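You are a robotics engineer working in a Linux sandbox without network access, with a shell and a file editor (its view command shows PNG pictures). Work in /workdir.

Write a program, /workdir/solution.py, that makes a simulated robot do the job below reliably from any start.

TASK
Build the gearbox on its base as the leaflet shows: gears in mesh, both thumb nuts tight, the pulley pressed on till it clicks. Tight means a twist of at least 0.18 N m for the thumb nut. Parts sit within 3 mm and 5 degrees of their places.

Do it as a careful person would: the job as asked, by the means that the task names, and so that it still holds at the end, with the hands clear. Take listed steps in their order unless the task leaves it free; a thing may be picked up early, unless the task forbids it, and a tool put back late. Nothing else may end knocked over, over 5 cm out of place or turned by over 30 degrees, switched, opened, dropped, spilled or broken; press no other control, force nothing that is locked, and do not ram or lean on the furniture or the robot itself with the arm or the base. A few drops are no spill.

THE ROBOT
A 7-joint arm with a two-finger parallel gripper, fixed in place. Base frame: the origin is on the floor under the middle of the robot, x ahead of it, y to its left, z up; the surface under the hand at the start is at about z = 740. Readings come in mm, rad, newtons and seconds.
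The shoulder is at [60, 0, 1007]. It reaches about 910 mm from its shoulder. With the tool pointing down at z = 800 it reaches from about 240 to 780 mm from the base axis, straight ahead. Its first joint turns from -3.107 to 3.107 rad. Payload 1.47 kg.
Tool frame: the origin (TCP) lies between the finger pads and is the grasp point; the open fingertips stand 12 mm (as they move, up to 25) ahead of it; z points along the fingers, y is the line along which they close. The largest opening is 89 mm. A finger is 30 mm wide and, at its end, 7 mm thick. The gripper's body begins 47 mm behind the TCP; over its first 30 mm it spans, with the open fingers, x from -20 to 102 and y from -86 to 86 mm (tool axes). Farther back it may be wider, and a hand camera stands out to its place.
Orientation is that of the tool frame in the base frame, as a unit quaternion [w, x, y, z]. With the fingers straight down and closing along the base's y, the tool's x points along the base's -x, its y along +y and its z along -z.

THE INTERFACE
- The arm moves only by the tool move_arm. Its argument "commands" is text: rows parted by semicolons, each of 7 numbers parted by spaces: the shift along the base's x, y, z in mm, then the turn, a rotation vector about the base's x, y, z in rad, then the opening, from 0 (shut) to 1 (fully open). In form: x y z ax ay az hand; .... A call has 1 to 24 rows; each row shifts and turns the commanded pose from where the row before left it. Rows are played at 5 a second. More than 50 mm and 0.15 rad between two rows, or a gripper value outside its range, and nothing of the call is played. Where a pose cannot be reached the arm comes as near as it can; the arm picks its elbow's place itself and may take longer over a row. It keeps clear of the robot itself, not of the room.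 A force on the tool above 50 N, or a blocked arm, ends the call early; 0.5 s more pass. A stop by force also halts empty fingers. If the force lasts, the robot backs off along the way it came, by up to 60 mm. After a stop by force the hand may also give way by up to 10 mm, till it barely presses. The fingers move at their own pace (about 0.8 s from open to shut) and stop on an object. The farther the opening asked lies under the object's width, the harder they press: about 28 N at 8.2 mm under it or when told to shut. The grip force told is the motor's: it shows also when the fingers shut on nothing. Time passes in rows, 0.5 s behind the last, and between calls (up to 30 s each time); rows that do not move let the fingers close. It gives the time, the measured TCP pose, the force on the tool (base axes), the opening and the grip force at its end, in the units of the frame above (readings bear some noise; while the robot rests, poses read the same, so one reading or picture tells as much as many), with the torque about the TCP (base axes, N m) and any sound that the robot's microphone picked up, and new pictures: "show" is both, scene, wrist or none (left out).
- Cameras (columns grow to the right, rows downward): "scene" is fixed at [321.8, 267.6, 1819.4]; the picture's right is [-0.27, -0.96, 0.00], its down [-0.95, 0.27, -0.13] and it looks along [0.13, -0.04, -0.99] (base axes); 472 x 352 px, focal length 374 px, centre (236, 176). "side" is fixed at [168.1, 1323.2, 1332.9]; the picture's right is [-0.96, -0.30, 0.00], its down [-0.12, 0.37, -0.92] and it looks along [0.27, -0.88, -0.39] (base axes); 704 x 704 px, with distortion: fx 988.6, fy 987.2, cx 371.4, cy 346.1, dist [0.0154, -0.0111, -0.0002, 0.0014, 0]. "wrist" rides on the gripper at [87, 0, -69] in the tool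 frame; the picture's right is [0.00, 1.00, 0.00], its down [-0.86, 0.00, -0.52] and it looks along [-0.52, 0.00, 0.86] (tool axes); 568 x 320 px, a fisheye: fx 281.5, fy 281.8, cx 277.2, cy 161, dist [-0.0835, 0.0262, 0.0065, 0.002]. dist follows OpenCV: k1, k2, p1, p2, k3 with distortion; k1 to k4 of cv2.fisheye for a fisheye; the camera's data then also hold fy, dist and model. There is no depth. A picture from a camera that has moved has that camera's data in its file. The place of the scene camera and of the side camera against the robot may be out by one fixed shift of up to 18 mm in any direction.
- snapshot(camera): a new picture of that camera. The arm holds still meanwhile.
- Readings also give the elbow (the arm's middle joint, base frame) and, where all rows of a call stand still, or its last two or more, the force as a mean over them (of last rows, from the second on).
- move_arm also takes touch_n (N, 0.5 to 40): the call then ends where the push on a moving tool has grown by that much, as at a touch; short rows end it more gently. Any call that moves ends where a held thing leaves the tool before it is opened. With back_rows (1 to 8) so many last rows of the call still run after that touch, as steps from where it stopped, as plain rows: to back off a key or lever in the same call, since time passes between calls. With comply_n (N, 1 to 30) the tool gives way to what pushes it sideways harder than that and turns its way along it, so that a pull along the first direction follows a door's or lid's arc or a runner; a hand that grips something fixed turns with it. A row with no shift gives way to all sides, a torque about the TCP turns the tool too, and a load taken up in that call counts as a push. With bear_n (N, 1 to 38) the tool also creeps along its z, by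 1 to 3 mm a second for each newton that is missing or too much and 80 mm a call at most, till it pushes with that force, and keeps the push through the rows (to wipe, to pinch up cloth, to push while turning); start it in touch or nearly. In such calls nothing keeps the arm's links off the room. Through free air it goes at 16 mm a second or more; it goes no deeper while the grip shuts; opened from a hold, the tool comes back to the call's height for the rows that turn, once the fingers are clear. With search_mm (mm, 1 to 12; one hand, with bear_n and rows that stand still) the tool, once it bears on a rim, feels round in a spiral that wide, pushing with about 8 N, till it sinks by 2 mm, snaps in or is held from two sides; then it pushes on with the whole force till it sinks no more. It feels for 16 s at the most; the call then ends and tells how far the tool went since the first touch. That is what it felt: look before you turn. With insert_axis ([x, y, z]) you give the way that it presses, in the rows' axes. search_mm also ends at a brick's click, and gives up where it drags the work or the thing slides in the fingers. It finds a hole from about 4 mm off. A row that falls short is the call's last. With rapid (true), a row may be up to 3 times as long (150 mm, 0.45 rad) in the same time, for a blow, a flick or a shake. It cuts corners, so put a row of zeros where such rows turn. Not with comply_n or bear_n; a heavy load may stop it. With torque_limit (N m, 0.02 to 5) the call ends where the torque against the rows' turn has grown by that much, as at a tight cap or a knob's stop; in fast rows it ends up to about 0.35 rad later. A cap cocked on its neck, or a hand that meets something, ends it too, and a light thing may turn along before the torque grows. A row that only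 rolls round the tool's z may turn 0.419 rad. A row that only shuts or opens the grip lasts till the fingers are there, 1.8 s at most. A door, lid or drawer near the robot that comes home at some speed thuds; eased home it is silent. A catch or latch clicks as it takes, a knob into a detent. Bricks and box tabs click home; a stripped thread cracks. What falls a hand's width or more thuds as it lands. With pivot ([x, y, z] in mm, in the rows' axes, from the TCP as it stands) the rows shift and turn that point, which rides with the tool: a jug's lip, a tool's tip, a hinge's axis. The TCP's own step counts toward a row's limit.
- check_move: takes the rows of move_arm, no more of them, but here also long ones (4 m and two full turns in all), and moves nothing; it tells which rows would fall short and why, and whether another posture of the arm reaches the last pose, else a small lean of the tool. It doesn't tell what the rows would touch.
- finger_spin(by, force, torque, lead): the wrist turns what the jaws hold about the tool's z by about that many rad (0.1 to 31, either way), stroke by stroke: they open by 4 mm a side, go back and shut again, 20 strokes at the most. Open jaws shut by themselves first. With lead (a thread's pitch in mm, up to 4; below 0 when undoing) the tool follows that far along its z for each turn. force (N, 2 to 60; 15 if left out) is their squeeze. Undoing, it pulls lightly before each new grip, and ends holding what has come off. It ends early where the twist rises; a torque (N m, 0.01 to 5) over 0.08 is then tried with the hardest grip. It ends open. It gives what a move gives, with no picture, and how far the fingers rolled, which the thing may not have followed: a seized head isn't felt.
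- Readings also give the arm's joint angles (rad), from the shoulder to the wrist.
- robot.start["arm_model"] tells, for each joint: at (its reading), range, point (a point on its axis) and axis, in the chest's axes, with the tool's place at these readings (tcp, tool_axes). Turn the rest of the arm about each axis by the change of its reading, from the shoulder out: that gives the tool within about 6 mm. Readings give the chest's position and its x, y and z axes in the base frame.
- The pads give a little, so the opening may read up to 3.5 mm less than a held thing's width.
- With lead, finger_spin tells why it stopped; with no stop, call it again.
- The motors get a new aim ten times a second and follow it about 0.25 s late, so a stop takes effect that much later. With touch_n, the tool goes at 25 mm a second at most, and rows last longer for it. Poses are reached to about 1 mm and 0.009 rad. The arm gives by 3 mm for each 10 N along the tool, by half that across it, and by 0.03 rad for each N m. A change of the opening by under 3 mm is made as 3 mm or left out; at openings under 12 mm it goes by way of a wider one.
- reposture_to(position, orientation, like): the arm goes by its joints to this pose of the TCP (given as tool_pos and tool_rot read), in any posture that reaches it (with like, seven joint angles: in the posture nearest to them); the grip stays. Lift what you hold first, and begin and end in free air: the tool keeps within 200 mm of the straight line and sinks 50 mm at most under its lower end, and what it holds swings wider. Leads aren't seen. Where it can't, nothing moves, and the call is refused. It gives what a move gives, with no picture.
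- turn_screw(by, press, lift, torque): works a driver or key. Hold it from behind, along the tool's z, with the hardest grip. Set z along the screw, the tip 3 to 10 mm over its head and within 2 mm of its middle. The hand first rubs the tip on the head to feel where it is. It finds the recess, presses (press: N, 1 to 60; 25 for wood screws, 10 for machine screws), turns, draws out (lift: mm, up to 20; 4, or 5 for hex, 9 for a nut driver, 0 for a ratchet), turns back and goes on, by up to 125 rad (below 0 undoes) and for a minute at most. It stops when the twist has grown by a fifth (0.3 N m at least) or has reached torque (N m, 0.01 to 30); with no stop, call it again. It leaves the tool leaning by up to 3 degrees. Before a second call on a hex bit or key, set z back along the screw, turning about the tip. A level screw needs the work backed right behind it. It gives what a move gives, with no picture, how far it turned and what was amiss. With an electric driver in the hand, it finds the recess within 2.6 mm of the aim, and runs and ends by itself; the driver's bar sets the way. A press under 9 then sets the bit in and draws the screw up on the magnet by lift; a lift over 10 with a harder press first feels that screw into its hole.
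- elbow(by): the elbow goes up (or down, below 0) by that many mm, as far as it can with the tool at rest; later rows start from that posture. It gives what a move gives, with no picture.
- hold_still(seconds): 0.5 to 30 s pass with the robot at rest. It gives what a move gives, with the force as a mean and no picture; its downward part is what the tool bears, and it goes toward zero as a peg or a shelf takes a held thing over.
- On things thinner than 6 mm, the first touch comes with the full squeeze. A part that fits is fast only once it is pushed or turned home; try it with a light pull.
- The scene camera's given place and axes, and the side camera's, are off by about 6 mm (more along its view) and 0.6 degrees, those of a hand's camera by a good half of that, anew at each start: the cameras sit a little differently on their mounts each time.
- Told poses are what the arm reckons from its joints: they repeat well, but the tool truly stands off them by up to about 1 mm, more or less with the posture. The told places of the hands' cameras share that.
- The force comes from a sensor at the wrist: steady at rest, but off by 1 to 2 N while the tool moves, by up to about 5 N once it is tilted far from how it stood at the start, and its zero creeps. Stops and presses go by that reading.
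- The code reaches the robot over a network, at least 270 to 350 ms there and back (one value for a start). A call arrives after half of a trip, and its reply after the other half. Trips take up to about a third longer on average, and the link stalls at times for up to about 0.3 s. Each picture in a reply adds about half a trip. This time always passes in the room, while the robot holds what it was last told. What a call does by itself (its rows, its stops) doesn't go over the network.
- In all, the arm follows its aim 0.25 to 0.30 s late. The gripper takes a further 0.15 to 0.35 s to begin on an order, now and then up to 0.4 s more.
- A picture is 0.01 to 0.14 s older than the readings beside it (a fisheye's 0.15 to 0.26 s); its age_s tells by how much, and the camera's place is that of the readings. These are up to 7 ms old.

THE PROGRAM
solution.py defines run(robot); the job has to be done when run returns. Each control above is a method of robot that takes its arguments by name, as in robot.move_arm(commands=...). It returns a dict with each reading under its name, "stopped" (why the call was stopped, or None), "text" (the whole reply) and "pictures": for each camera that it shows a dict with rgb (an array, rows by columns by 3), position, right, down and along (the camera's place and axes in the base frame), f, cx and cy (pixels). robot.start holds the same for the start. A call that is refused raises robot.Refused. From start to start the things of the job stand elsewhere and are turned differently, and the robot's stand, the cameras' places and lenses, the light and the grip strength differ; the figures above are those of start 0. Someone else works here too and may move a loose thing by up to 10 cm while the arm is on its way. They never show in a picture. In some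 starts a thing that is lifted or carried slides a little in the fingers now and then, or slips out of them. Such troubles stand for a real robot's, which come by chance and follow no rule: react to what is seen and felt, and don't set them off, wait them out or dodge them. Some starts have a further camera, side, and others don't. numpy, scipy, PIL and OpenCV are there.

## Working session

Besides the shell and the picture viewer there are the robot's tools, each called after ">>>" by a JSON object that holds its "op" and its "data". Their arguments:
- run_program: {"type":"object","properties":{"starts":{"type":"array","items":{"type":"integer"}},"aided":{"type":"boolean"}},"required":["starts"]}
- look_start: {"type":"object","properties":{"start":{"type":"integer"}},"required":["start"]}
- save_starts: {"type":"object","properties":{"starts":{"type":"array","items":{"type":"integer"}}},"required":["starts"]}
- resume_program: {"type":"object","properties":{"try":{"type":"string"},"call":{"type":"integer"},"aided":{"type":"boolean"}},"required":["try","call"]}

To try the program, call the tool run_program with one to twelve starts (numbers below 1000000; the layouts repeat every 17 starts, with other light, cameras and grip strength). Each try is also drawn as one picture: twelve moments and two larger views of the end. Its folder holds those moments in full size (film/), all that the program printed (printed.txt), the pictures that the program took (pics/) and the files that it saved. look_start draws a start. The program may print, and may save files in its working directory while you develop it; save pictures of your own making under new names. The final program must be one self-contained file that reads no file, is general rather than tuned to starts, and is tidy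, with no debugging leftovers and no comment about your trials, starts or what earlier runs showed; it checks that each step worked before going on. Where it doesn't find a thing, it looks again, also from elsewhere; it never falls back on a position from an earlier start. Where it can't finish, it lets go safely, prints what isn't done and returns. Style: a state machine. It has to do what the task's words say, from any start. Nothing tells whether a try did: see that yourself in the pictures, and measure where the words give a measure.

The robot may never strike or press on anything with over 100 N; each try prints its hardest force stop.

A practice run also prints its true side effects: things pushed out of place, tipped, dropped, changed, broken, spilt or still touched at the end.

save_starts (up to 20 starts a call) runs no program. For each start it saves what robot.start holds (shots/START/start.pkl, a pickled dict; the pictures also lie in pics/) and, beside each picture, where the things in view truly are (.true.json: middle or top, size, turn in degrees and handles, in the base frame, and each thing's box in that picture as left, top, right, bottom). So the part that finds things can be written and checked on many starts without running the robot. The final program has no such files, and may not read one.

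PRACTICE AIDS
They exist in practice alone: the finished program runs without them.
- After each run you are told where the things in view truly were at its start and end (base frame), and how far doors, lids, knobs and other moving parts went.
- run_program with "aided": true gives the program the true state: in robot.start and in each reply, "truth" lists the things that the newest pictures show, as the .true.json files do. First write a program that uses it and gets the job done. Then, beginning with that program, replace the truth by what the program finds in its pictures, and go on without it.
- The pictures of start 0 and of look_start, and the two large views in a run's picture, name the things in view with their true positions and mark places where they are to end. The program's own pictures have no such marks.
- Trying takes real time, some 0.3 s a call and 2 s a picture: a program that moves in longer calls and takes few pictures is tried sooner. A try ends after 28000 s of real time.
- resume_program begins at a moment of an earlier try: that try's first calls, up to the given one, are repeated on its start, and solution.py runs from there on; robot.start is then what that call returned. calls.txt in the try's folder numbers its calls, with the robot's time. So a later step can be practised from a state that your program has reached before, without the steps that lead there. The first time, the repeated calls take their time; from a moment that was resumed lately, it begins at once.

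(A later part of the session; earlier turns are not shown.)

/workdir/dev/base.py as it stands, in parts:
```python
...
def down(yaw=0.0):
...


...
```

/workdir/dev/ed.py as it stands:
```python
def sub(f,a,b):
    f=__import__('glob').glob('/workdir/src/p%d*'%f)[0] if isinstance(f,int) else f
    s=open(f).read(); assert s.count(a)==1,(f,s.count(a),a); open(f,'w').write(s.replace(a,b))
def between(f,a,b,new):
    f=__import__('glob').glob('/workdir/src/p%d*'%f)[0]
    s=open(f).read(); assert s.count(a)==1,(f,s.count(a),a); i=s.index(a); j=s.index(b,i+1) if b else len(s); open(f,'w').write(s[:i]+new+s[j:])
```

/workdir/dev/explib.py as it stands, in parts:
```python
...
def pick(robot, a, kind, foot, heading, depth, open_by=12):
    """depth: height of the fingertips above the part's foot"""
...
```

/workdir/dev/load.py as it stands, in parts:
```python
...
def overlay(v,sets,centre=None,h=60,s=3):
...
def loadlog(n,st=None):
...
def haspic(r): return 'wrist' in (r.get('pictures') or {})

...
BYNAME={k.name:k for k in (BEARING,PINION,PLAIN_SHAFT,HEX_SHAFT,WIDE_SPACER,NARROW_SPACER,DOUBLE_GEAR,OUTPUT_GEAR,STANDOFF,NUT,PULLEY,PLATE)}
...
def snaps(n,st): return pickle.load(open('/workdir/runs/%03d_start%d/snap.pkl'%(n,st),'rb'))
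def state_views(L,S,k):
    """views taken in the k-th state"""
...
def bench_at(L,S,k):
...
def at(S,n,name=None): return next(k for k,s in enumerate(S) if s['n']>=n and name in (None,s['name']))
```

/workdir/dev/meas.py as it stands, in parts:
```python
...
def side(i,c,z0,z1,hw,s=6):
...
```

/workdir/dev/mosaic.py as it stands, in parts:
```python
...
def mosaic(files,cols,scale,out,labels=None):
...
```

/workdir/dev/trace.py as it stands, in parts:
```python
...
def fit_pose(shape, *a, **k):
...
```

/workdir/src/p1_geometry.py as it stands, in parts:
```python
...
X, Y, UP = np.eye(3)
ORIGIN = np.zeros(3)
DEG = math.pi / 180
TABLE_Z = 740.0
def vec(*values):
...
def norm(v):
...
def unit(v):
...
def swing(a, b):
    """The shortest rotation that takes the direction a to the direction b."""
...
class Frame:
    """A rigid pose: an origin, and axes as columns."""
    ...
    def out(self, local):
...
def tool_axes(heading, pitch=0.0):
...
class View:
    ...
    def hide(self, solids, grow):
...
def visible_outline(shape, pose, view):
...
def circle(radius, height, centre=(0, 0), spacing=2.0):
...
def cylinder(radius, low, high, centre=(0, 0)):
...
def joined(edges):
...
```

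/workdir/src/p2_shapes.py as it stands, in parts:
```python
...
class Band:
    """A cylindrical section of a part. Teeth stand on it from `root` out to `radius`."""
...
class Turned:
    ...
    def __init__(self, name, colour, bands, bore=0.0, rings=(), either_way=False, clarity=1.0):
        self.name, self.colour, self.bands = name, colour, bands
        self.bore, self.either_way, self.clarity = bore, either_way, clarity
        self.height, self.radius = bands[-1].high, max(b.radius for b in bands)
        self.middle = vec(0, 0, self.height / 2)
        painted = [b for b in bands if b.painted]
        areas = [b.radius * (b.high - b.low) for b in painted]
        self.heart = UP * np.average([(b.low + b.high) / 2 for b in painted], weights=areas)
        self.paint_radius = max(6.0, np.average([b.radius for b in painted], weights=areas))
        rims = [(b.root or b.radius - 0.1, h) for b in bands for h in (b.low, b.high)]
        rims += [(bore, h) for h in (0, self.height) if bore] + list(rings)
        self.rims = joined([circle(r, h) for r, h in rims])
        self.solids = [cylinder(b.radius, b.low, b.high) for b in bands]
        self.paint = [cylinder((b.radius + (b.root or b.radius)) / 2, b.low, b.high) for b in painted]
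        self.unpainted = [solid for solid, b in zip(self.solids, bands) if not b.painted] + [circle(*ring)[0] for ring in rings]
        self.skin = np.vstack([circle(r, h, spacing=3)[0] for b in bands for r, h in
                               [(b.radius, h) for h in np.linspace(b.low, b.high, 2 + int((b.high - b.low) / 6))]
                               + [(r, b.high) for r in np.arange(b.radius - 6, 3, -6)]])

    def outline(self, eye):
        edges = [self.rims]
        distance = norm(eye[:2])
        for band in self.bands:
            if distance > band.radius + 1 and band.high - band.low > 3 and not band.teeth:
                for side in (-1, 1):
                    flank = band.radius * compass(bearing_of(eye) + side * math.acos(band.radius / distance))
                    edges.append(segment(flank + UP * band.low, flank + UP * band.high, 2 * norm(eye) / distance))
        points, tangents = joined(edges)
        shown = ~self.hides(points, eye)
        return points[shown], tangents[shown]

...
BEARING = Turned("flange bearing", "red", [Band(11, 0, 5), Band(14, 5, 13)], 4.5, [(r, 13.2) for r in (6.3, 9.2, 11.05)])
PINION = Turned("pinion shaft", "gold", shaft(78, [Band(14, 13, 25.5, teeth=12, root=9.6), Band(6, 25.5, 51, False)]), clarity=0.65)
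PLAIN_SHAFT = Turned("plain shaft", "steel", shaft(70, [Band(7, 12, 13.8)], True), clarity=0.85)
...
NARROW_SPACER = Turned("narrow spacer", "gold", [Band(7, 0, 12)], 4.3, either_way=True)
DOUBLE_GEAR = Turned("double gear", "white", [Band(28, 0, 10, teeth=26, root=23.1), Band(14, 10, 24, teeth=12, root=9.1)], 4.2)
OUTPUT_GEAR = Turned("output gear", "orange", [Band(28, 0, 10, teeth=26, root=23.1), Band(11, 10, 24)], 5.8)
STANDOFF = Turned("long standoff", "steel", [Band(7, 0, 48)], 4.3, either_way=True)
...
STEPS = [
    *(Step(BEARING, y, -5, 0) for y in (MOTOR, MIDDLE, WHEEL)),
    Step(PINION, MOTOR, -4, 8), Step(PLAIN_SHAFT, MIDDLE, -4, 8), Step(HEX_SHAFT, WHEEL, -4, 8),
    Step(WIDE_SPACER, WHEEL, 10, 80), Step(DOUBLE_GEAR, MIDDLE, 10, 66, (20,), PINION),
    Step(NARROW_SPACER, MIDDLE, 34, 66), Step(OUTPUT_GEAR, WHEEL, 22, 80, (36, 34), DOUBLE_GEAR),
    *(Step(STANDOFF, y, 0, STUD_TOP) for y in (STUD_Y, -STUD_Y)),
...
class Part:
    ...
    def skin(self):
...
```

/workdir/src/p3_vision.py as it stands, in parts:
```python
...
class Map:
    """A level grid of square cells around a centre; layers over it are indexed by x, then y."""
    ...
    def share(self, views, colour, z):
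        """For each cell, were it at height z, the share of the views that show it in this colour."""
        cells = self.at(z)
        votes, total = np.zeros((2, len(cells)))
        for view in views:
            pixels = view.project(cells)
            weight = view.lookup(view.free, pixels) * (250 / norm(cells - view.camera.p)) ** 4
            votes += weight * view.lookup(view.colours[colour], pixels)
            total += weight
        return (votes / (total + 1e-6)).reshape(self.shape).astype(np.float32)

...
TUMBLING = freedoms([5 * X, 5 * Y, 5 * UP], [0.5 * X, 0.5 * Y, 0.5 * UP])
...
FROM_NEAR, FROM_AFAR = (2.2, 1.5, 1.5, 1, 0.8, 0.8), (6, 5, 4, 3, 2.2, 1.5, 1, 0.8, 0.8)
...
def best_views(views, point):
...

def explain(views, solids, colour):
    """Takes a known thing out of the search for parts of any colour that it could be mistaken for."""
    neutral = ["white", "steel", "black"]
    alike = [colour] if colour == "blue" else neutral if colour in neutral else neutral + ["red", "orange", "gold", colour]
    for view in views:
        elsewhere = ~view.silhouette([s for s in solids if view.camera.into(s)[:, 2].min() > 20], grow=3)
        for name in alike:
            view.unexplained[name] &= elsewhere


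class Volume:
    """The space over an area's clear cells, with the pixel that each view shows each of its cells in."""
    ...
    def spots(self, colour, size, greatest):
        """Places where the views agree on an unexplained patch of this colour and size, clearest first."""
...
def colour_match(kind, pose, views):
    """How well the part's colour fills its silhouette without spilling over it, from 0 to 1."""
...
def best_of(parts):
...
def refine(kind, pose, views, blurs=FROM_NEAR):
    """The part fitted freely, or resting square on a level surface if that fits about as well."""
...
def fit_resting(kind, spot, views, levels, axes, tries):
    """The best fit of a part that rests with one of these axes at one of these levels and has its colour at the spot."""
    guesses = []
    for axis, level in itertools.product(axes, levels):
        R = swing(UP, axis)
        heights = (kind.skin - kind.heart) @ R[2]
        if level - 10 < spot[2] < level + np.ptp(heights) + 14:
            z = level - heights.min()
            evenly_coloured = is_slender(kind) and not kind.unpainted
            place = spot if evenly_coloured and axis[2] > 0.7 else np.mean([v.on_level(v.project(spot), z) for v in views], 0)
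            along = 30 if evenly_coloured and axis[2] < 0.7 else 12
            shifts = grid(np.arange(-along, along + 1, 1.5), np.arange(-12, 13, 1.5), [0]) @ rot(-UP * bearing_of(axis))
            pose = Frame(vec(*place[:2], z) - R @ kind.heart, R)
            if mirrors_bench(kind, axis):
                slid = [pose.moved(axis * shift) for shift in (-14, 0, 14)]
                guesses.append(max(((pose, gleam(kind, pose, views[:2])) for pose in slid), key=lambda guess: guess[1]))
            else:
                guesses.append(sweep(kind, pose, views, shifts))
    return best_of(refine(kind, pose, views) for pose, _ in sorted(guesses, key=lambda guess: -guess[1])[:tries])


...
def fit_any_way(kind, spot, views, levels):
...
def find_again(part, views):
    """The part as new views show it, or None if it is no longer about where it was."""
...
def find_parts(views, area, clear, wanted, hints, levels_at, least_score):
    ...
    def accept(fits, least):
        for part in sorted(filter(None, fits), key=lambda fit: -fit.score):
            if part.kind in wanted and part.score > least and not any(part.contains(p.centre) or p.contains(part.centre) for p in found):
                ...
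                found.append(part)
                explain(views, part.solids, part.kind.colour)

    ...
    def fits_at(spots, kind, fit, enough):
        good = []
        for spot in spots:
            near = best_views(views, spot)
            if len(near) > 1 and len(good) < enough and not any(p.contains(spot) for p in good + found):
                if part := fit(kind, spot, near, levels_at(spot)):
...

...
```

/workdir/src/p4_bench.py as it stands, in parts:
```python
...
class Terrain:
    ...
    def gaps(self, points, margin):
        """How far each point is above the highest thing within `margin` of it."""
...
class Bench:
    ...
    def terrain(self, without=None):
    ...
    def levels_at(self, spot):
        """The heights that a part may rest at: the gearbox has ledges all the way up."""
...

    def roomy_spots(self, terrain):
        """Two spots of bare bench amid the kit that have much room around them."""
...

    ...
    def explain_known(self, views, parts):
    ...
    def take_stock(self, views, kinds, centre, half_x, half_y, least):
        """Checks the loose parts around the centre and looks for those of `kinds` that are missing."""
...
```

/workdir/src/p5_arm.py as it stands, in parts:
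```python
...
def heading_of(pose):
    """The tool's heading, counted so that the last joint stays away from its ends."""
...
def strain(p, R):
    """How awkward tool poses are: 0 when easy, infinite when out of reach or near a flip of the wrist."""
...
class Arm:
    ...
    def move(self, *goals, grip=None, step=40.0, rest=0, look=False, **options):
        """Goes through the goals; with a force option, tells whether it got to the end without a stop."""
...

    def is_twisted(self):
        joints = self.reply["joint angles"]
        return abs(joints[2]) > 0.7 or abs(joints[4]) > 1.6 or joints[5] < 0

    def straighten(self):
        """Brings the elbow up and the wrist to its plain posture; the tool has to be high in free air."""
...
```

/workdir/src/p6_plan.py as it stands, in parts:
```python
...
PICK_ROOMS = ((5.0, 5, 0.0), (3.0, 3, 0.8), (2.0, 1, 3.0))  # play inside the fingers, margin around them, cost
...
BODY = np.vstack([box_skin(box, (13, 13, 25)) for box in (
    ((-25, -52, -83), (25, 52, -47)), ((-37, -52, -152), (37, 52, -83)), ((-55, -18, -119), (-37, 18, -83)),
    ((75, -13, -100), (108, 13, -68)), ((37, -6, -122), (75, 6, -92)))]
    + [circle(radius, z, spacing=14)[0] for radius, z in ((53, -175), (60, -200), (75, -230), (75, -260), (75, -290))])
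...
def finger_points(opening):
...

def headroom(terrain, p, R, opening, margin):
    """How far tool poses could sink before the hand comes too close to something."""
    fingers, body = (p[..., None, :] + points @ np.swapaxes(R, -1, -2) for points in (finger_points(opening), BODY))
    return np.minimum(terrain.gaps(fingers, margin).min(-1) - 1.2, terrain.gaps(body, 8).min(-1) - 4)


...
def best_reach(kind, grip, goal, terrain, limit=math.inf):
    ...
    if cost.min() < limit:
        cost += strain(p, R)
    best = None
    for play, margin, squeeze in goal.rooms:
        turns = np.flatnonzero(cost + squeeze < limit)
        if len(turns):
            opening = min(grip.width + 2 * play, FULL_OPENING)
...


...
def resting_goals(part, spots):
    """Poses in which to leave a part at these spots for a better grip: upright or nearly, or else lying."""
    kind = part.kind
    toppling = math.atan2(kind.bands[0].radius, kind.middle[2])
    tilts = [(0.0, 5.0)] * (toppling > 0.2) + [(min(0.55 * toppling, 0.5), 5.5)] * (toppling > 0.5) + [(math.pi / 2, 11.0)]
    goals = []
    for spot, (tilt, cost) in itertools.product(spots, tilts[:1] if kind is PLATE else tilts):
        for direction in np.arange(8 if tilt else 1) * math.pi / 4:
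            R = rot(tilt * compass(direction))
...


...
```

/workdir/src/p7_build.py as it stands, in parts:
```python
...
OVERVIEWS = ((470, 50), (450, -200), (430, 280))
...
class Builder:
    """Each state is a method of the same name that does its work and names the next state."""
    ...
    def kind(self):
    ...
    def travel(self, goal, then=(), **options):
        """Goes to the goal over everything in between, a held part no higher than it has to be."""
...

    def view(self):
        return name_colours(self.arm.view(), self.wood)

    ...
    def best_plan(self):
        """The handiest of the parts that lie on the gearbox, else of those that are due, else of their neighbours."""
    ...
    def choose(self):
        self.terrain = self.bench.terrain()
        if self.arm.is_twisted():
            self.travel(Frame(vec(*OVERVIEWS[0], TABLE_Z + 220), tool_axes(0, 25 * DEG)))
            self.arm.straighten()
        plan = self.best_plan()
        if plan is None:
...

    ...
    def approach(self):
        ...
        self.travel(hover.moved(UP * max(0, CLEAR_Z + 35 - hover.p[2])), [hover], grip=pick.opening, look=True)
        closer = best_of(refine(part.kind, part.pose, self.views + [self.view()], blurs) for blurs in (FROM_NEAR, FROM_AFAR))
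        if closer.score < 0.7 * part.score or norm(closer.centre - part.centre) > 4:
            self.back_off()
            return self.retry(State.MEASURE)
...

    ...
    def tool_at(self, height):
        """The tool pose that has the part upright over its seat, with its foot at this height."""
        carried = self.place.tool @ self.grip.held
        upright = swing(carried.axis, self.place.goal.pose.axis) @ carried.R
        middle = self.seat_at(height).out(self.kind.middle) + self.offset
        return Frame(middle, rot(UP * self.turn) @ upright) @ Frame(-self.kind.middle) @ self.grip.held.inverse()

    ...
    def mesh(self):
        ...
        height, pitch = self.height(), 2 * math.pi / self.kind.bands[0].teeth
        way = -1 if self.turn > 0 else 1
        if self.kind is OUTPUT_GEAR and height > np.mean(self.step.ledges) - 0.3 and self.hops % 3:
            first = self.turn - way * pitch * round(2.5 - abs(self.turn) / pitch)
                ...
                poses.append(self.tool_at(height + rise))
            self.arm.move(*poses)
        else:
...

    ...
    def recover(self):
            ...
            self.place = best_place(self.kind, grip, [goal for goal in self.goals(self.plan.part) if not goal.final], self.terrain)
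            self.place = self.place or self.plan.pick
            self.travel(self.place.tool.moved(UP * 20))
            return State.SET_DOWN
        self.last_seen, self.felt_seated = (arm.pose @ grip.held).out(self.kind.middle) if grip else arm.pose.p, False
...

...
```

View /workdir/view/a.png

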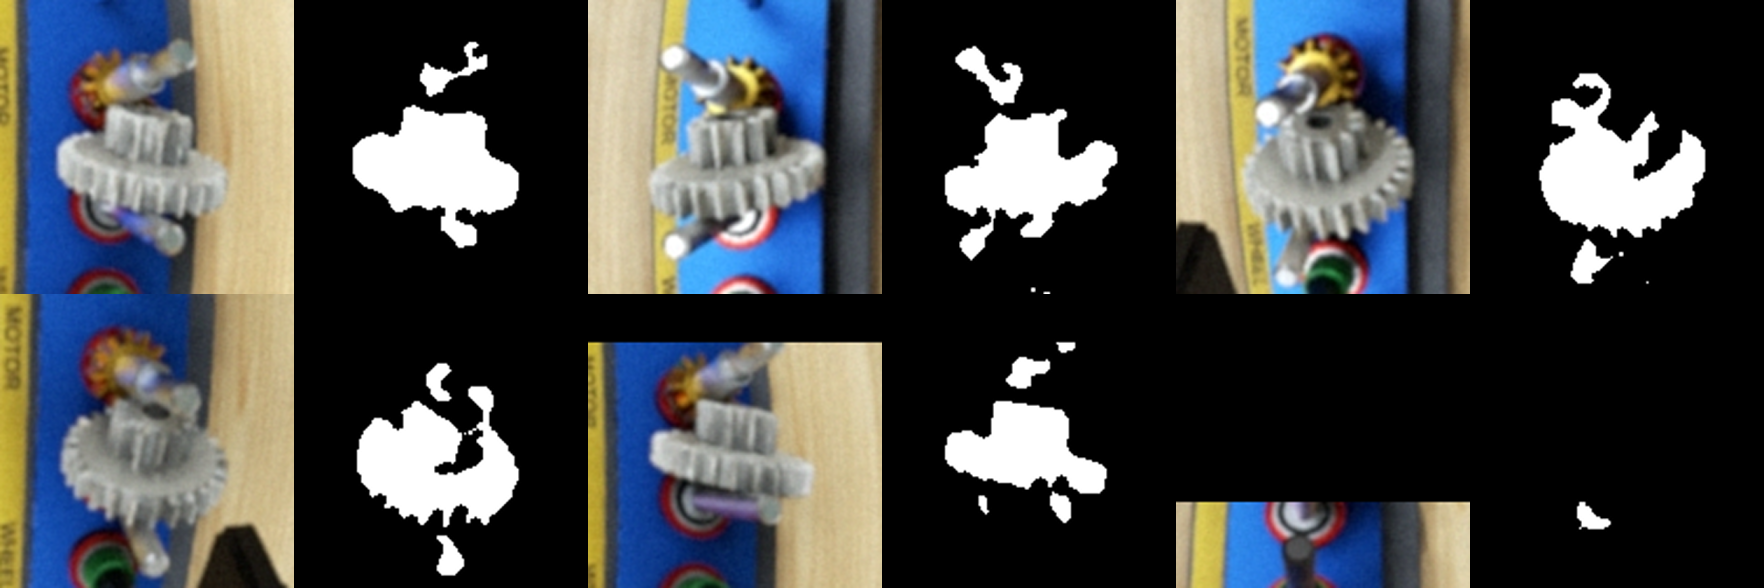

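```bash
cd /workdir/dev; export OMP_NUM_THREADS=1 OPENBLAS_NUM_THREADS=1; cat > t4.py <<'E'
import pickle,glob,numpy as np
np.set_printoptions(precision=2,suppress=True,linewidth=200)
for f in sorted(glob.glob('/workdir/runs/01[6-9]*/log.pkl')+glob.glob('/workdir/runs/02*/log.pkl')):
    L=pickle.load(open(f,'rb'));J=np.array([r['joint angles'] for r in L])
    i=abs(J[:,2]).argmax();j=abs(J[:34,2]).argmax()
    print(f.split('/')[-2],'start',J[0,:3],'after',J[3,:3],'survey1',J[5:34][abs(J[5:34,2]).argmax(),:3],'max',i,L[i]['tag'],J[i,:3],'elbows',sum(r['call']=='elbow' for r in L),'repost',sum(r['call']=='reposture_to' for r in L))
E
python3 t4.py; cat > t3.py <<'E'
from load import *
n,st=20,13
L=loadlog(n,st);S=snaps(n,st)
k=at(S,305,'search');base=Frame(*S[k]['base']);K=DOUBLE_GEAR
V=state_views(L,S,k);b=bench_at(L,S,k);b.explain_known(V,b.loose)
c=vec(590,38,794)
P=Frame(c,swing(UP,vec(.05,.93,.36)))@Frame(-K.middle)
near=best_views(V,c)
p=refine(K,P,near,FROM_AFAR);print(p.centre,p.pose.axis,p.score,fit_pose(K,p.pose,near,TUMBLING)[1],colour_match(K,p.pose,near))
area=Map(c,150,150,3.);vol=Volume(V,area,np.ones(len(area.xy),bool))
sp=vol.spots('white',K.paint_radius*1.8,1500+6*28*28);print(sp[:3])
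p=fit_any_way(K,sp[0] if sp else c,near,b.levels_at(c));print(p.centre,p.pose.axis,p.score)
E
python3 t3.py
```

```text
016_start1 start [ 0.19 -0.53  0.02] after [ 0.14 -0.24  0.33] survey1 [0.3  0.5  0.49] max 35  [0.04 0.26 0.52] elbows 1 repost 0
016_start10 start [ 0.09 -0.54  0.11] after [ 0.01 -0.26  0.46] survey1 [0.15 0.27 0.58] max 43  [0.1  0.28 0.64] elbows 1 repost 0
016_start12 start [ 0.25 -0.52 -0.15] after [ 0.37 -0.23  0.12] survey1 [0.24 0.27 0.31] max 37  [0.46 0.54 0.33] elbows 1 repost 0
016_start13 start [ 0.1  -0.57  0.1 ] after [ 0.02 -0.25  0.45] survey1 [-0.01  0.14  0.62] max 43  [-0.17  0.02  0.66] elbows 1 repost 0
016_start14 start [-0.72 -0.7   0.73] after [-0.21 -0.29  0.66] survey1 [-0.51  0.22  1.1 ] max 43  [-0.91 -0.09  1.33] elbows 1 repost 0
016_start2 start [ 0.36 -0.54 -0.11] after [ 0.32 -0.23  0.16] survey1 [0.38 0.34 0.27] max 43  [0.36 0.35 0.29] elbows 1 repost 0
016_start3 start [ 0.21 -0.56  0.01] after [ 0.15 -0.24  0.33] survey1 [0.16 0.41 0.57] max 23  [0.16 0.41 0.57] elbows 1 repost 0
016_start4 start [ 0.72 -0.59 -0.51] after [ 0.58 -0.22 -0.08] survey1 [0.67 0.45 0.19] max 0  [ 0.72 -0.59 -0.51] elbows 1 repost 0
016_start5 start [ 0.15 -0.52  0.05] after [ 0.09 -0.24  0.38] survey1 [0.15 0.34 0.62] max 28  [0.15 0.34 0.62] elbows 1 repost 0
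016_start6 start [ 2.46 -1.87 -0.41] after [ 2.49 -1.88 -0.39] survey1 [ 2.88 -1.62 -1.45] max 39  [ 3.06 -1.21 -1.63] elbows 1 repost 0
016_start8 start [ 0.34 -0.55 -0.09] after [ 0.3  -0.23  0.18] survey1 [0.28 0.33 0.32] max 29  [0.28 0.33 0.32] elbows 1 repost 0
016_start9 start [ 0.16 -0.51  0.04] after [ 0.1  -0.24  0.37] survey1 [0.12 0.2  0.71] max 27  [0.12 0.2  0.71] elbows 1 repost 0
017_start0 start [-0.71 -0.7   0.7 ] after [-0.09 -0.54  0.21] survey1 [ 1.06  0.54 -0.8 ] max 215 11 survey [-2.24 -1.02  2.17] elbows 1 repost 0
017_start3 start [ 0.21 -0.56  0.01] after [ 0.13 -0.53  0.01] survey1 [ 1.1   1.16 -1.13] max 10 0 calibrate [ 1.1   1.16 -1.13] elbows 1 repost 0
017_start4 start [ 0.73 -0.59 -0.51] after [ 0.5  -0.56 -0.33] survey1 [ 1.41  1.11 -1.48] max 9 0 calibrate [ 1.41  1.11 -1.48] elbows 1 repost 0
017_start5 start [ 0.15 -0.52  0.05] after [ 0.09 -0.53  0.05] survey1 [ 1.24  0.67 -1.14] max 230 11 measure [-0.75 -0.86  1.2 ] elbows 1 repost 0
018_start10 start [ 0.09 -0.54  0.11] after [ 0.02 -0.53  0.12] survey1 [ 1.27  0.92 -1.17] max 10 0 calibrate [ 1.27  0.92 -1.17] elbows 3 repost 0
018_start34 start [ 0.75 -0.59 -0.53] after [ 0.55 -0.56 -0.37] survey1 [ 1.39  1.13 -1.48] max 298 17 spin [ 1.25  1.52 -1.76] elbows 1 repost 0
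018_start39 start [ 0.11 -0.54 -0.01] after [ 0.16 -0.53 -0.01] survey1 [ 1.29  0.76 -1.23] max 9 0 calibrate [ 1.29  0.76 -1.23] elbows 2 repost 0
018_start8 start [ 0.34 -0.55 -0.09] after [ 0.26 -0.53 -0.11] survey1 [ 1.2   1.23 -1.36] max 10 0 calibrate [ 1.2   1.23 -1.36] elbows 1 repost 0
019_start1 start [ 0.2  -0.53  0.01] after [ 0.13 -0.52  0.01] survey1 [ 1.16  1.12 -1.2 ] max 573 7 choose [-2.61  0.48  2.75] elbows 8 repost 2
019_start12 start [ 0.24 -0.52 -0.15] after [ 0.33 -0.53 -0.17] survey1 [ 1.21  1.28 -1.41] max 10 0 calibrate [ 1.21  1.28 -1.41] elbows 1 repost 0
019_start2 start [ 0.36 -0.54 -0.11] after [ 0.28 -0.53 -0.12] survey1 [ 1.22  1.24 -1.34] max 10 0 calibrate [ 1.22  1.24 -1.34] elbows 3 repost 0
019_start6 start [ 0.61 -0.57 -0.42] after [ 0.29 -0.53 -0.13] survey1 [ 1.31  0.93 -1.41] max 9 0 calibrate [ 1.31  0.93 -1.41] elbows 2 repost 0
020_start11 start [ 0.28 -0.52 -0.05] after [ 0.2  -0.52 -0.05] survey1 [ 1.38  1.15 -1.38] max 10 0 calibrate [ 1.38  1.15 -1.38] elbows 2 repost 0
020_start13 start [ 0.1  -0.56  0.1 ] after [ 0.03 -0.53  0.11] survey1 [ 1.28  0.91 -1.17] max 185 3 choose [-2.69  0.47  2.82] elbows 5 repost 2
020_start14 start [-0.72 -0.69  0.72] after [-0.14 -0.54  0.27] survey1 [ 1.12  0.69 -1.  ] max 292 14 search [-0.68  0.28  1.03] elbows 2 repost 0
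020_start9 start [ 0.16 -0.52  0.04] after [ 0.1  -0.53  0.04] survey1 [ 1.35  0.56 -1.34] max 9 0 calibrate [ 1.35  0.56 -1.34] elbows 1 repost 0
[590.32  38.36 795.58] [-0.02  0.95  0.32] 0.32236084905401136 0.34304236938194854 0.9312084630473607
[array([611.,  29., 800.])]
[596.38  28.19 803.03] [-0.86  0.02 -0.51] 0.2117073969744424
```

```bash
cd /workdir/dev; export OMP_NUM_THREADS=1 OPENBLAS_NUM_THREADS=1; cat > t3.py <<'E'
from load import *
n,st=20,13
L=loadlog(n,st);S=snaps(n,st)
k=at(S,305,'search');base=Frame(*S[k]['base']);K=DOUBLE_GEAR
V=state_views(L,S,k)
c=vec(590,38,794)
P=Frame(c,swing(UP,unit(vec(.0,.93,.36))))@Frame(-K.middle)
near=best_views(V,c)
p=refine(K,P,near,FROM_AFAR)
ims=[overlay(v,[visible_outline(K,p.pose,v)[0]],c,60,4) for v in near]
k=at(S,186,'measure');P=Part(PINION,Frame(*S[k+1]['part'][1:]));V=state_views(L,S,k)
ims+=[overlay(v,[visible_outline(PINION,P.pose,v)[0]],P.centre,60,4) for v in V]
print(fit_pose(PINION,P.pose,V,TUMBLING)[1],colour_match(PINION,P.pose,V))
v=V[0];v.image=np.dstack([v.colours['gold']*255.]*3);ims.append(overlay(v,[],P.centre,60,4))
mosaic(ims,4,.9,'/workdir/view/a.png',['']*len(ims))
E
python3 t3.py
```

```text
0.3029655521073963 0.8601395874761181
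```

View /workdir/view/a.png

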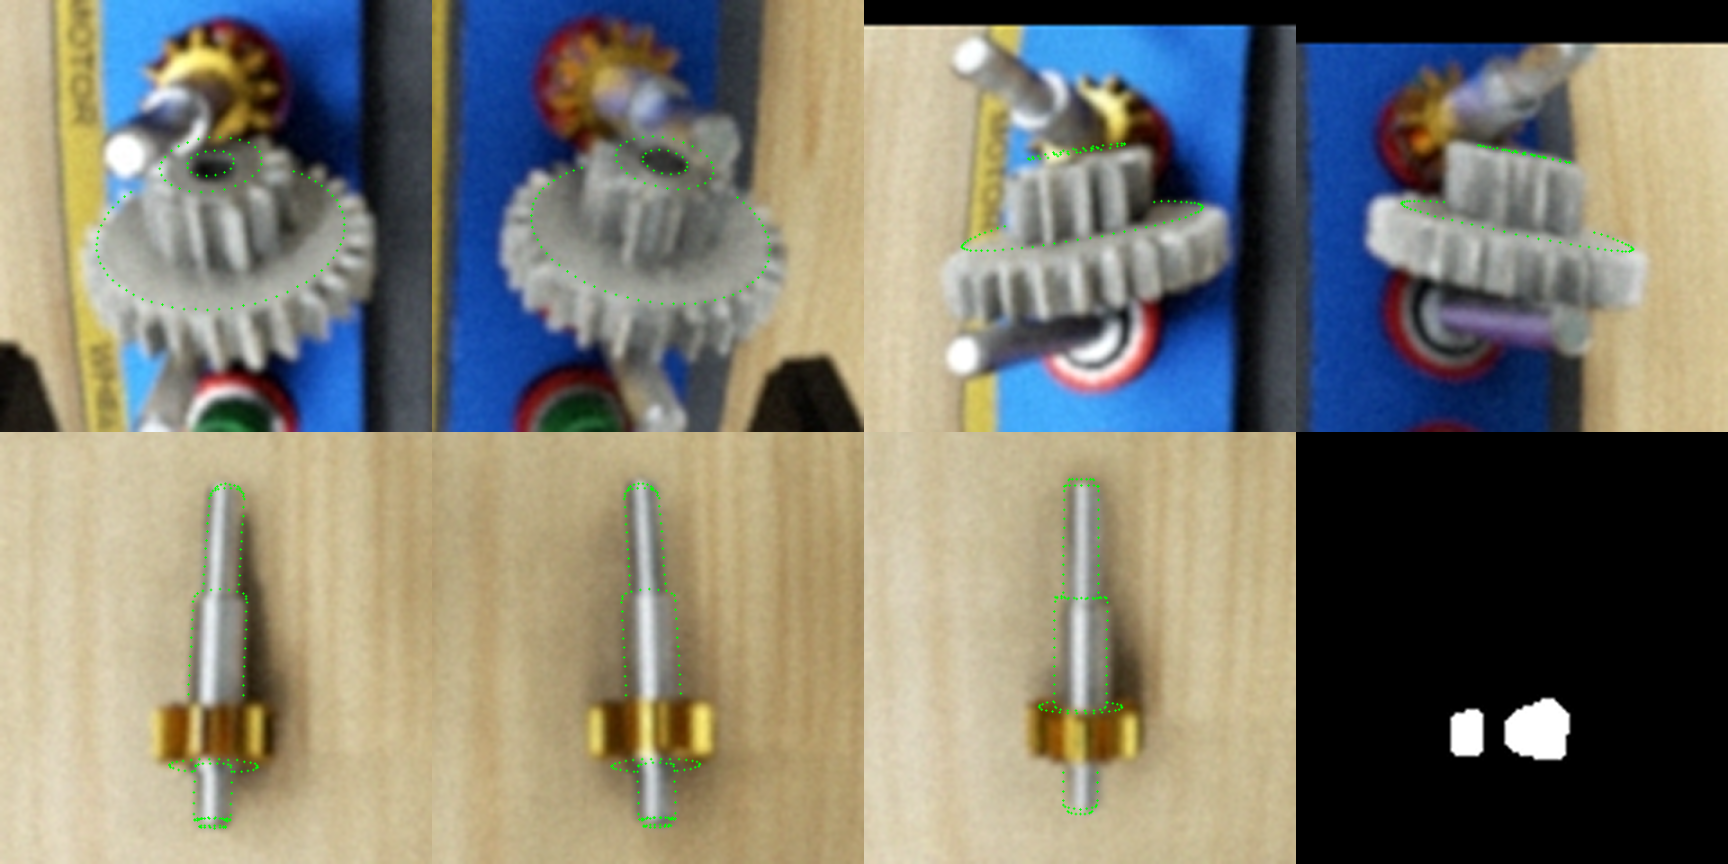

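```bash
cd /workdir/dev; export OMP_NUM_THREADS=1 OPENBLAS_NUM_THREADS=1; cat > t5.py <<'E'
from load import *
def tr(L,i,kind,c):
    for r in L[i::-1]:
        T=[t for t in r.get('truth') or [] if t['name']==kind.name]
        if T and haspic(r): t=min(T,key=lambda t:norm(vec(*t['centre'])-c)); return vec(*t['centre'])-c,t['tilt']
for n,st,cs in [(20,11,(103,123)),(20,13,(141,169,187))]:
    L=loadlog(n,st);S=snaps(n,st)
    for c in cs:
        k=at(S,c,'measure');P=Part(BYNAME[S[k]['part'][0]],Frame(*S[k]['part'][1:]),.3);V=state_views(L,S,k)
        p=find_again(P,V);print(st,c,P.kind.name,p and (f"{p.score:.2f} T{p.pose.tilt/DEG:.0f}",tr(L,S[k+1]['n']-1,p.kind,p.centre)))
for c,nm,K in [(305,'search',DOUBLE_GEAR),(310,'survey',DOUBLE_GEAR)]:
    k=at(S,c,nm);V=state_views(L,S,k);b=bench_at(L,S,k);t=time.time()
    b.take_stock(V,[s.kind for s in STEPS[S[k]['step']:]],b.base.p,150,150,.2)
    print([(f"{p.score:.2f} T{p.pose.tilt/DEG:.0f}",tr(L,S[k+1]['n']-1,p.kind,p.centre)) for p in b.loose if p.kind is K],time.time()-t)
    B=Builder.__new__(Builder);B.todo=STEPS[S[k]['step']:];B.bench=b;B.snags=[];B.terrain=b.terrain()
    p=B.best_plan();print(p and (p.part.kind.name,p.cost,p.grip.width,180-p.grip.held.tilt/DEG,heading_of(p.pick.tool)/DEG,180-p.pick.tool.tilt/DEG,p.place.goal.final))
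for n,st,c in [(20,11,365),(20,11,412),(20,9,276)]:
    L=loadlog(n,st);S=snaps(n,st);k=at(S,c,'choose');b=bench_at(L,S,k)
    B=Builder.__new__(Builder);B.todo=STEPS[S[k]['step']:];B.bench=b;B.snags=[];B.terrain=b.terrain();t=time.time()
    p=B.best_plan();print(st,c,p and (p.part.kind.name,p.cost,p.grip.width,180-p.grip.held.tilt/DEG,heading_of(p.pick.tool)/DEG,180-p.pick.tool.tilt/DEG,p.pick.opening,p.place.goal.final),time.time()-t)
E
python3 t5.py > /tmp/a.txt &
sleep 2; cat > e1.py <<'E'
from ed import *
between(2,"        rims = [(b.root or b.radius - 0.1, h)","        self.solids = [cylinder(b.radius","""        marks = [(bore, h) for h in (0, self.height) if bore] + list(rings)
        self.rims = {side_on: joined([circle(*mark) for mark in marks] + [
            circle(b.root if b.teeth and not side_on else b.radius - 0.1, h) for b in bands for h in (b.low, b.high)]) for side_on in (False, True)}
""")
sub(2,"""        edges = [self.rims]
        distance = norm(eye[:2])
""",'''        """The edges that show from this place; teeth give a clean outline only from the side."""
        distance = norm(eye[:2])
        side_on = bool(distance > 1.7 * abs(eye[2] - self.heart[2]))
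        edges = [self.rims[side_on]]
''')
sub(2,"> 3 and not band.teeth:","> 3 and (side_on or not band.teeth):")
sub(3,'''    for view in views:
        elsewhere''','''    if np.ptp(np.vstack([*solids, ORIGIN[:0].reshape(0, 3)])[:, :2], axis=0).max() < 35:
        pass
    for view in views:
        elsewhere''') if 0 else None
sub(3,"def explain(views, solids, colour):","def explain(views, solids, colour, small=False):")
sub(3,"        for name in alike:\n","        for name in set(alike) - ({DOUBLE_GEAR.colour, OUTPUT_GEAR.colour} if small else set()):\n")
sub(4,"explain(views, part.solids, part.kind.colour)","explain(views, part.solids, part.kind.colour, small=part.kind.radius < 20)")
# planner
sub(6,'upright or nearly, or else lying."""','upright or nearly, else lying, else upside down."""')
sub(6,"+ [(math.pi / 2, 11.0)]","+ [(math.pi / 2, 11.0), (math.pi, 24.0)]")
sub(6,"np.arange(8 if tilt else 1)","np.arange(8 if tilt % math.pi else 1)")
sub(6,"""        cost += strain(p, R)
    best = None
""","""        cost += strain(p, R)
        if goal.rooms is PICK_ROOMS:
            cost += 4 * (terrain.gaps(carried(finger_points(round(grip.width)), p, R), 2).min(-1) < -1)
    best = None
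""")
sub(6,'''def headroom(terrain, p, R, opening, margin):
    """How far tool poses could sink before the hand comes too close to something."""
    fingers, body = (p[..., None, :] + points @ np.swapaxes(R, -1, -2) for points in (finger_points(opening), BODY))
''','''def carried(points, p, R):
    return p[..., None, :] + points @ np.swapaxes(R, -1, -2)


def headroom(terrain, p, R, opening, margin):
    """How far tool poses could sink before the hand comes too close to something."""
    fingers, body = carried(finger_points(opening), p, R), carried(BODY, p, R)
''')
sub(7,"""        carried = self.place.tool @ self.grip.held
        upright = swing(carried.axis, self.place.goal.pose.axis) @ carried.R
""","""        load = self.place.tool @ self.grip.held
        upright = swing(load.axis, self.place.goal.pose.axis) @ load.R
""")
# mesh
between(7,"        way = -1 if self.turn > 0 else 1\n","            self.arm.move(*poses)","""        if self.kind is OUTPUT_GEAR and self.hops % 4:
            first = self.turn + pitch * round(2.5 - self.turn / pitch)
            poses = [self.tool_at(height + 3)]
            for self.turn, rise in [(first, 3)] + [(first - pitch * n / 4, -0.9) for n in range(21)]:
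                poses.append(self.tool_at(height + rise))
""")
# posture
sub(5,"""    def is_twisted(self):
        joints = self.reply["joint angles"]
        return abs(joints[2]) > 0.7 or abs(joints[4]) > 1.6 or joints[5] < 0
""","""    def is_twisted(self, leeway=0.0):
        joints = self.reply["joint angles"]
        return abs(joints[2]) > 0.7 + leeway or abs(joints[4]) > 1.6 + leeway or joints[5] < 0
""")
sub(7,"""        if self.arm.is_twisted():
            self.travel(Frame(vec(*OVERVIEWS[0], TABLE_Z + 220), tool_axes(0, 25 * DEG)))
            self.arm.straighten()
""","        self.untwist()\n")
sub(7,"    def view(self):\n",'''    def untwist(self, leeway=0.0):
        """The elbow wanders as the arm goes about; it is brought back before a joint runs out."""
        if self.arm.is_twisted(leeway):
            self.travel(Frame(vec(*OVERVIEWS[0], TABLE_Z + 220), tool_axes(0, 25 * DEG)))
            self.arm.straighten()

    def view(self):
''')
sub(7,"        for spot in spots:\n            self.travel(viewpoint","        for spot in spots:\n            self.untwist(leeway=1.1)\n            self.travel(viewpoint")
sub(7,"            self.place = self.place or self.plan.pick\n","            self.place = self.place or self.plan.pick\n            self.untwist(leeway=1.1)\n")
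E
python3 e1.py; python3 t5.py > /tmp/b.txt; wait; cat /tmp/a.txt; echo; cat /tmp/b.txt
```

```text
11 103 pinion shaft ('0.58 T89', (array([0.23, 0.38, 1.66]), 85))
11 123 pinion shaft ('0.44 T97', (array([ 1.09, -0.42,  0.81]), 101))
13 141 pinion shaft ('0.33 T95', (array([-1.72, -2.68, -3.62]), 101))
13 169 pinion shaft ('0.42 T101', (array([-0.59, -0.35, -1.01]), 101))
13 187 pinion shaft ('0.40 T105', (array([-0.04, -0.06, -0.75]), 101))
[] 4.061396360397339
None
[('0.22 T90', (array([-16.7 ,   6.82,  27.05]), 69))] 4.203409910202026
('double gear', np.float64(16.60375734161623), 56, 104.99999999999997, -1.1767602915210904, 15.128282675593852, False)
11 365 ('pulley', np.float64(6.754444689689176), 32, 9.999999999999972, 50.000000000000036, 9.999999999999972, 42.0, False) 1.0078680515289307
11 412 None 2.4992713928222656
9 276 ('narrow spacer', np.float64(2.228323415724063), 14, 0.0, 40.00000000000001, 0.0, 20.0, True) 0.7429196834564209

11 103 pinion shaft ('0.52 T89', (array([0.14, 0.35, 2.57]), 85))
11 123 pinion shaft ('0.48 T97', (array([ 1.13, -0.15,  1.01]), 101))
13 141 pinion shaft ('0.40 T100', (array([-0.45, -1.07,  1.45]), 101))
13 169 pinion shaft ('0.42 T99', (array([-0.52, -0.02,  0.06]), 101))
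13 187 pinion shaft ('0.36 T102', (array([-0.24,  0.2 ,  1.12]), 101))
[] 5.065488576889038
None
[] 5.320661544799805
None
11 365 ('pulley', np.float64(6.754444689689176), 32, 9.999999999999972, 50.000000000000036, 9.999999999999972, 42.0, False) 1.079293966293335
11 412 ('flange bearing', np.float64(28.304940811687114), 28, 180.0, 91.4216208151995, 3.746228135932512, 34.0, False) 3.134093999862671
9 276 ('narrow spacer', np.float64(2.228323415724063), 14, 0.0, 40.00000000000001, 0.0, 20.0, True) 0.5715229511260986
```

```bash
cd /workdir/dev; export OMP_NUM_THREADS=1 OPENBLAS_NUM_THREADS=1; cat > t3.py <<'E'
from load import *
L=loadlog(20,9);S=snaps(20,9)
for c in (35,268,276,330):
    k=at(S,c);print(c,[(n,p) for n,p,R in S[k]['loose'] if 'stand' in n or 'narrow' in n])
n,st=20,13
L=loadlog(n,st);S=snaps(n,st)
k=at(S,305,'search');base=Frame(*S[k]['base']);K=DOUBLE_GEAR
V=state_views(L,S,k);b=bench_at(L,S,k);b.explain_known(V,b.loose)
c=vec(590,38,794)
P=Frame(c,swing(UP,unit(vec(.0,.93,.36))))@Frame(-K.middle)
near=best_views(V,c)
p=refine(K,P,near,FROM_AFAR);print(p.centre,p.pose.axis,p.score,fit_pose(K,p.pose,near,TUMBLING)[1],colour_match(K,p.pose,near))
ims=[overlay(v,[visible_outline(K,p.pose,v)[0]],c,60,4) for v in near]
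area=Map(c,150,150,3.);vol=Volume(V,area,np.ones(len(area.xy),bool))
sp=vol.spots('white',K.paint_radius*1.8,1500+6*28*28);print(sp[:3])
for s in (sp[0],c):
    p=fit_any_way(K,s,near,b.levels_at(c));print(p.centre,p.pose.axis,p.score)
k=at(S,186,'measure');P=Part(PINION,Frame(*S[k+1]['part'][1:]));V=state_views(L,S,k);P=refine(PINION,P.pose,V)
ims+=[overlay(v,[visible_outline(PINION,P.pose,v)[0]],P.pose.out(PINION.heart),30,8) for v in V+state_views(L,S,k+1)]
mosaic(ims,4,.9,'/workdir/view/a.png',['']*len(ims))
E
python3 t3.py
```

```text
35 [('narrow spacer', array([ 591.72, -271.7 ,  751.  ])), ('long standoff', array([ 591.89, -205.43,  751.  ])), ('long standoff', array([ 577.85, -134.48,  751.  ]))]
268 [('long standoff', array([ 591.89, -205.43,  751.  ])), ('long standoff', array([ 577.85, -134.48,  751.  ]))]
276 [('long standoff', array([ 591.89, -205.43,  751.  ])), ('long standoff', array([ 577.85, -134.48,  751.  ])), ('narrow spacer', array([ 578.94, -216.65,  751.  ]))]
330 [('long standoff', array([ 591.89, -205.43,  751.  ])), ('long standoff', array([ 577.85, -134.48,  751.  ])), ('narrow spacer', array([ 579.03, -216.91,  751.  ]))]
[589.81  38.14 795.09] [0.01 0.94 0.33] 0.31644958679965635 0.33986849801431696 0.9336647582171157
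[array([608.,  29., 800.])]
[597.62  31.34 811.26] [0.87 0.01 0.49] 0.19600666226622188
[591.01  29.54 794.26] [-0.87 -0.   -0.49] 0.221999358261637
```

View /workdir/view/a.png

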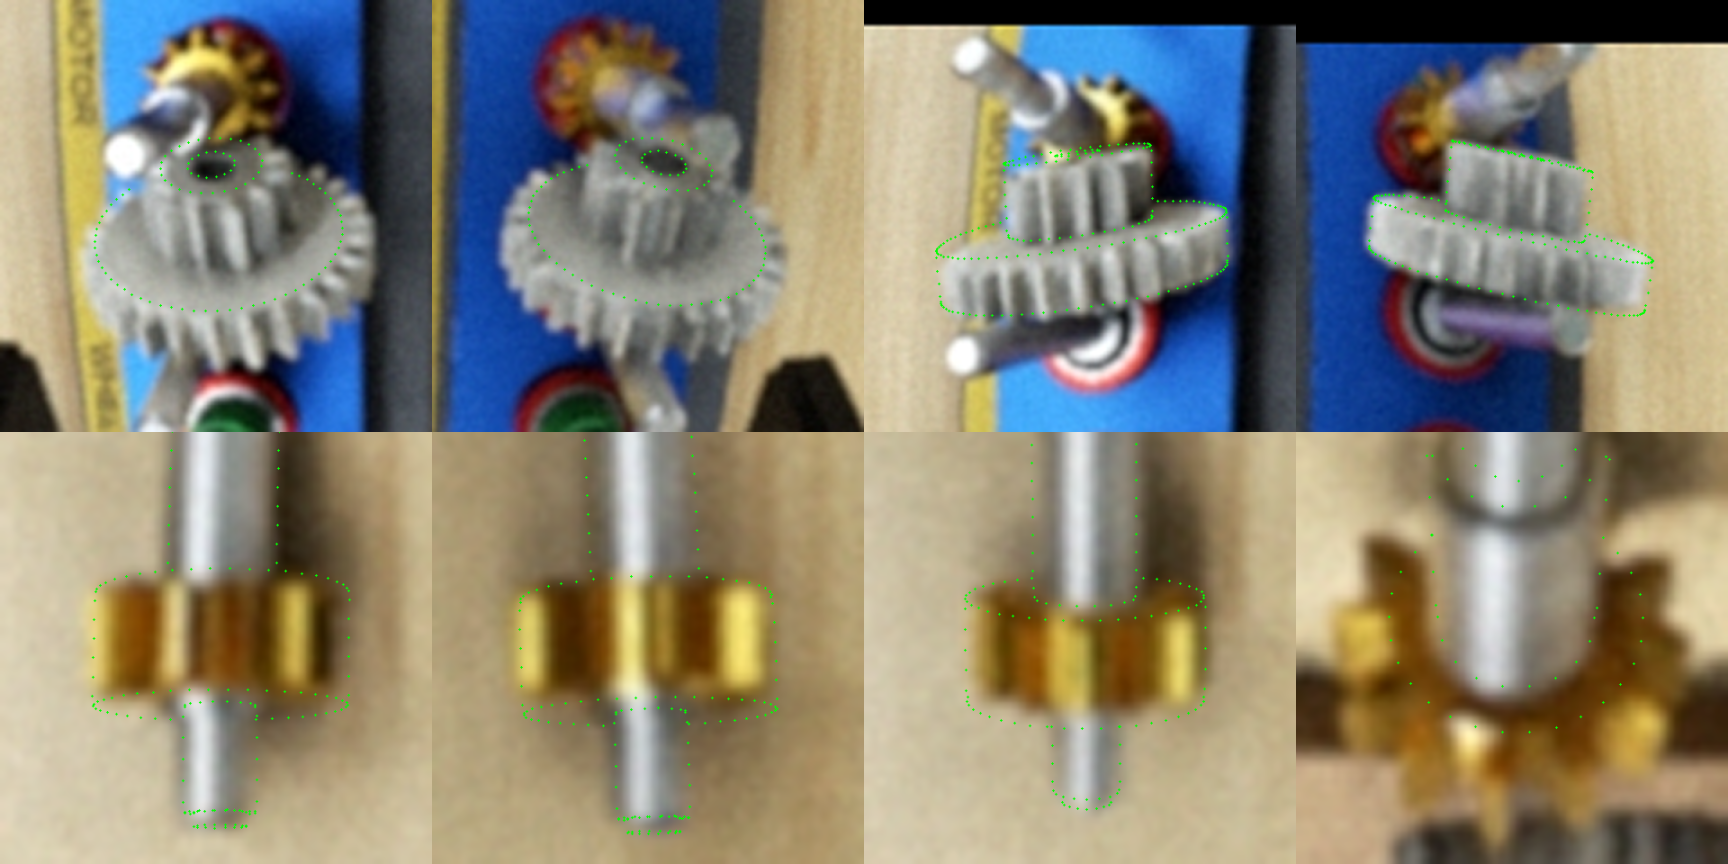

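```bash
cd /workdir/dev; export OMP_NUM_THREADS=1 OPENBLAS_NUM_THREADS=1; cat > e1.py <<'E'
from ed import *
sub(2,"Band(14, 13, 25.5, teeth=12, root=9.6), Band(6, 25.5, 51, False)","Band(13.7, 14, 24.8, teeth=12, root=9.6), Band(6, 24.8, 51, False)")
sub(2,"root=9.1)], 4.2)","root=9.1)], 4.2, clarity=0.8)")
sub(2,"Band(11, 10, 24)], 5.8)","Band(11, 10, 24)], 5.8, clarity=0.8)")
sub(3,"""    return best_of(refine(kind, pose, views) for pose, _ in sorted(guesses, key=lambda guess: -guess[1])[:tries])
""","""    guesses = sorted(guesses, key=lambda guess: -guess[1])[:12 * tries]
    guesses = sorted(guesses, key=lambda guess: -guess[1] * (0.3 + colour_match(kind, guess[0], views)) ** 2)[:tries]
    return best_of(refine(kind, pose, views) for pose, _ in guesses)
""")
sub(7,"""        closer = best_of(refine(part.kind, part.pose, self.views + [self.view()], blurs) for blurs in (FROM_NEAR, FROM_AFAR))
        if closer.score < 0.7 * part.score or norm(closer.centre - part.centre) > 4:
""","""        view = self.view()
        view.hide([solid for other in self.bench.in_front_of(part, view) for solid in other.solids], grow=2)
        closer = best_of(refine(part.kind, part.pose, self.views + [view], blurs) for blurs in (FROM_NEAR, FROM_AFAR))
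        if closer.score < 0.7 * part.score or norm(closer.centre - part.centre) > 4:
            self.snags.append(pick.tool)
""")
sub(4,"    def roomy_spots(self, terrain):",'''    def in_front_of(self, part, view):
        """The parts that stand on the line of sight to this one."""
        sight = part.centre + np.outer(np.arange(10, 100, 3), unit(view.camera.p - part.centre))
        return [other for other in self.loose + self.built if other is not part and norm(other.skin[:, None] - sight).min() < 5]

    def roomy_spots(self, terrain):''')
E
python3 e1.py; cat det1.py; python3 t5.py
```

```text
from load import *
from multiprocessing import Pool
KINDS=[s.kind for s in STEPS]
def job(a):
    n,st=a
    cv2.setNumThreads(1)
    if n<15:
        b,V=survey(st);w=wood_colour(V)
        for v in V: name_colours(v,w)
    else:
        L=loadlog(n,st);S=snaps(n,st);k=at(S,0,'survey');V=state_views(L,S,k);b=Frame(*S[k]['base']);del L
    t=time.time();o=[]
    B=Bench(b);B.chart(V);t1=time.time()
    B.take_stock(V,KINDS,b.p,330,560,LIKELY);T=truth(st);t2=time.time()
    for p in B.loose:
        m=sorted([x for x in T if x['name']==p.kind.name],key=lambda x:norm(p.centre-x['centre']))
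        e=norm(p.centre-m[0]['centre']) if m else 0; tl=round(p.pose.tilt/DEG)
        if p.score<.5 or e>2.5 or tl>3: o.append(p.kind.name[:9]+' %.2f'%p.score+(f' ERR{e:.0f}' if e>2.5 else '')+(f" T{tl}/{m[0]['tilt'] if m else '?'}" if tl>3 or m and m[0]['tilt']>3 else ''))
    miss=B.missing(KINDS);N=len(B.loose)
    if 'ghost' in sys.argv:
        B.take_stock(V,KINDS+list(dict.fromkeys(KINDS)),b.p,330,560,.28)
        o.append('GHOSTS '+' '.join(f"{p.kind.name}:{p.score:.2f}T{p.pose.tilt/DEG:.0f}@{np.round(p.centre-b.p)}" for p in B.loose[N:]))
    return f'{n}/{st} t={t1-t:.0f}+{t2-t1:.0f} MISSING {[k.name for k in miss]} '+', '.join(o)
if __name__=='__main__':
    A=[tuple(map(int,a.split('/'))) for a in sys.argv[1:] if '/' in a]
    for r in Pool(2).imap(job,A): print(r,flush=True)
11 103 pinion shaft ('0.57 T88', (array([0.1 , 0.24, 1.35]), 85))
11 123 pinion shaft ('0.47 T97', (array([0.81, 0.16, 0.29]), 101))
13 141 pinion shaft ('0.47 T97', (array([-0.86,  0.77,  0.16]), 101))
13 169 pinion shaft ('0.44 T100', (array([-0.11, -0.37, -0.32]), 101))
13 187 pinion shaft ('0.43 T102', (array([-0.04, -0.12,  1.19]), 101))
[('0.27 T120', (array([-7.03,  1.73, -0.15]), 69))] 5.407376766204834
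('double gear', np.float64(20.602356847857056), 56, 120.0, 56.13380949658538, 43.006158440105395, False)
[('0.28 T122', (array([-4.35,  9.  , 18.5 ]), 69))] 5.2320802211761475
('double gear', np.float64(12.855711646209496), 56, 119.99999999999996, 120.1891850283642, 1.8743461893705273, False)
11 365 ('pulley', np.float64(6.754444689689176), 32, 9.999999999999972, 50.000000000000036, 9.999999999999972, 42.0, False) 0.9352574348449707
11 412 ('flange bearing', np.float64(28.304940811687114), 28, 180.0, 91.4216208151995, 3.746228135932512, 34.0, False) 2.8015592098236084
9 276 ('narrow spacer', np.float64(2.228323415724063), 14, 0.0, 40.00000000000001, 0.0, 20.0, True) 0.669947624206543
```

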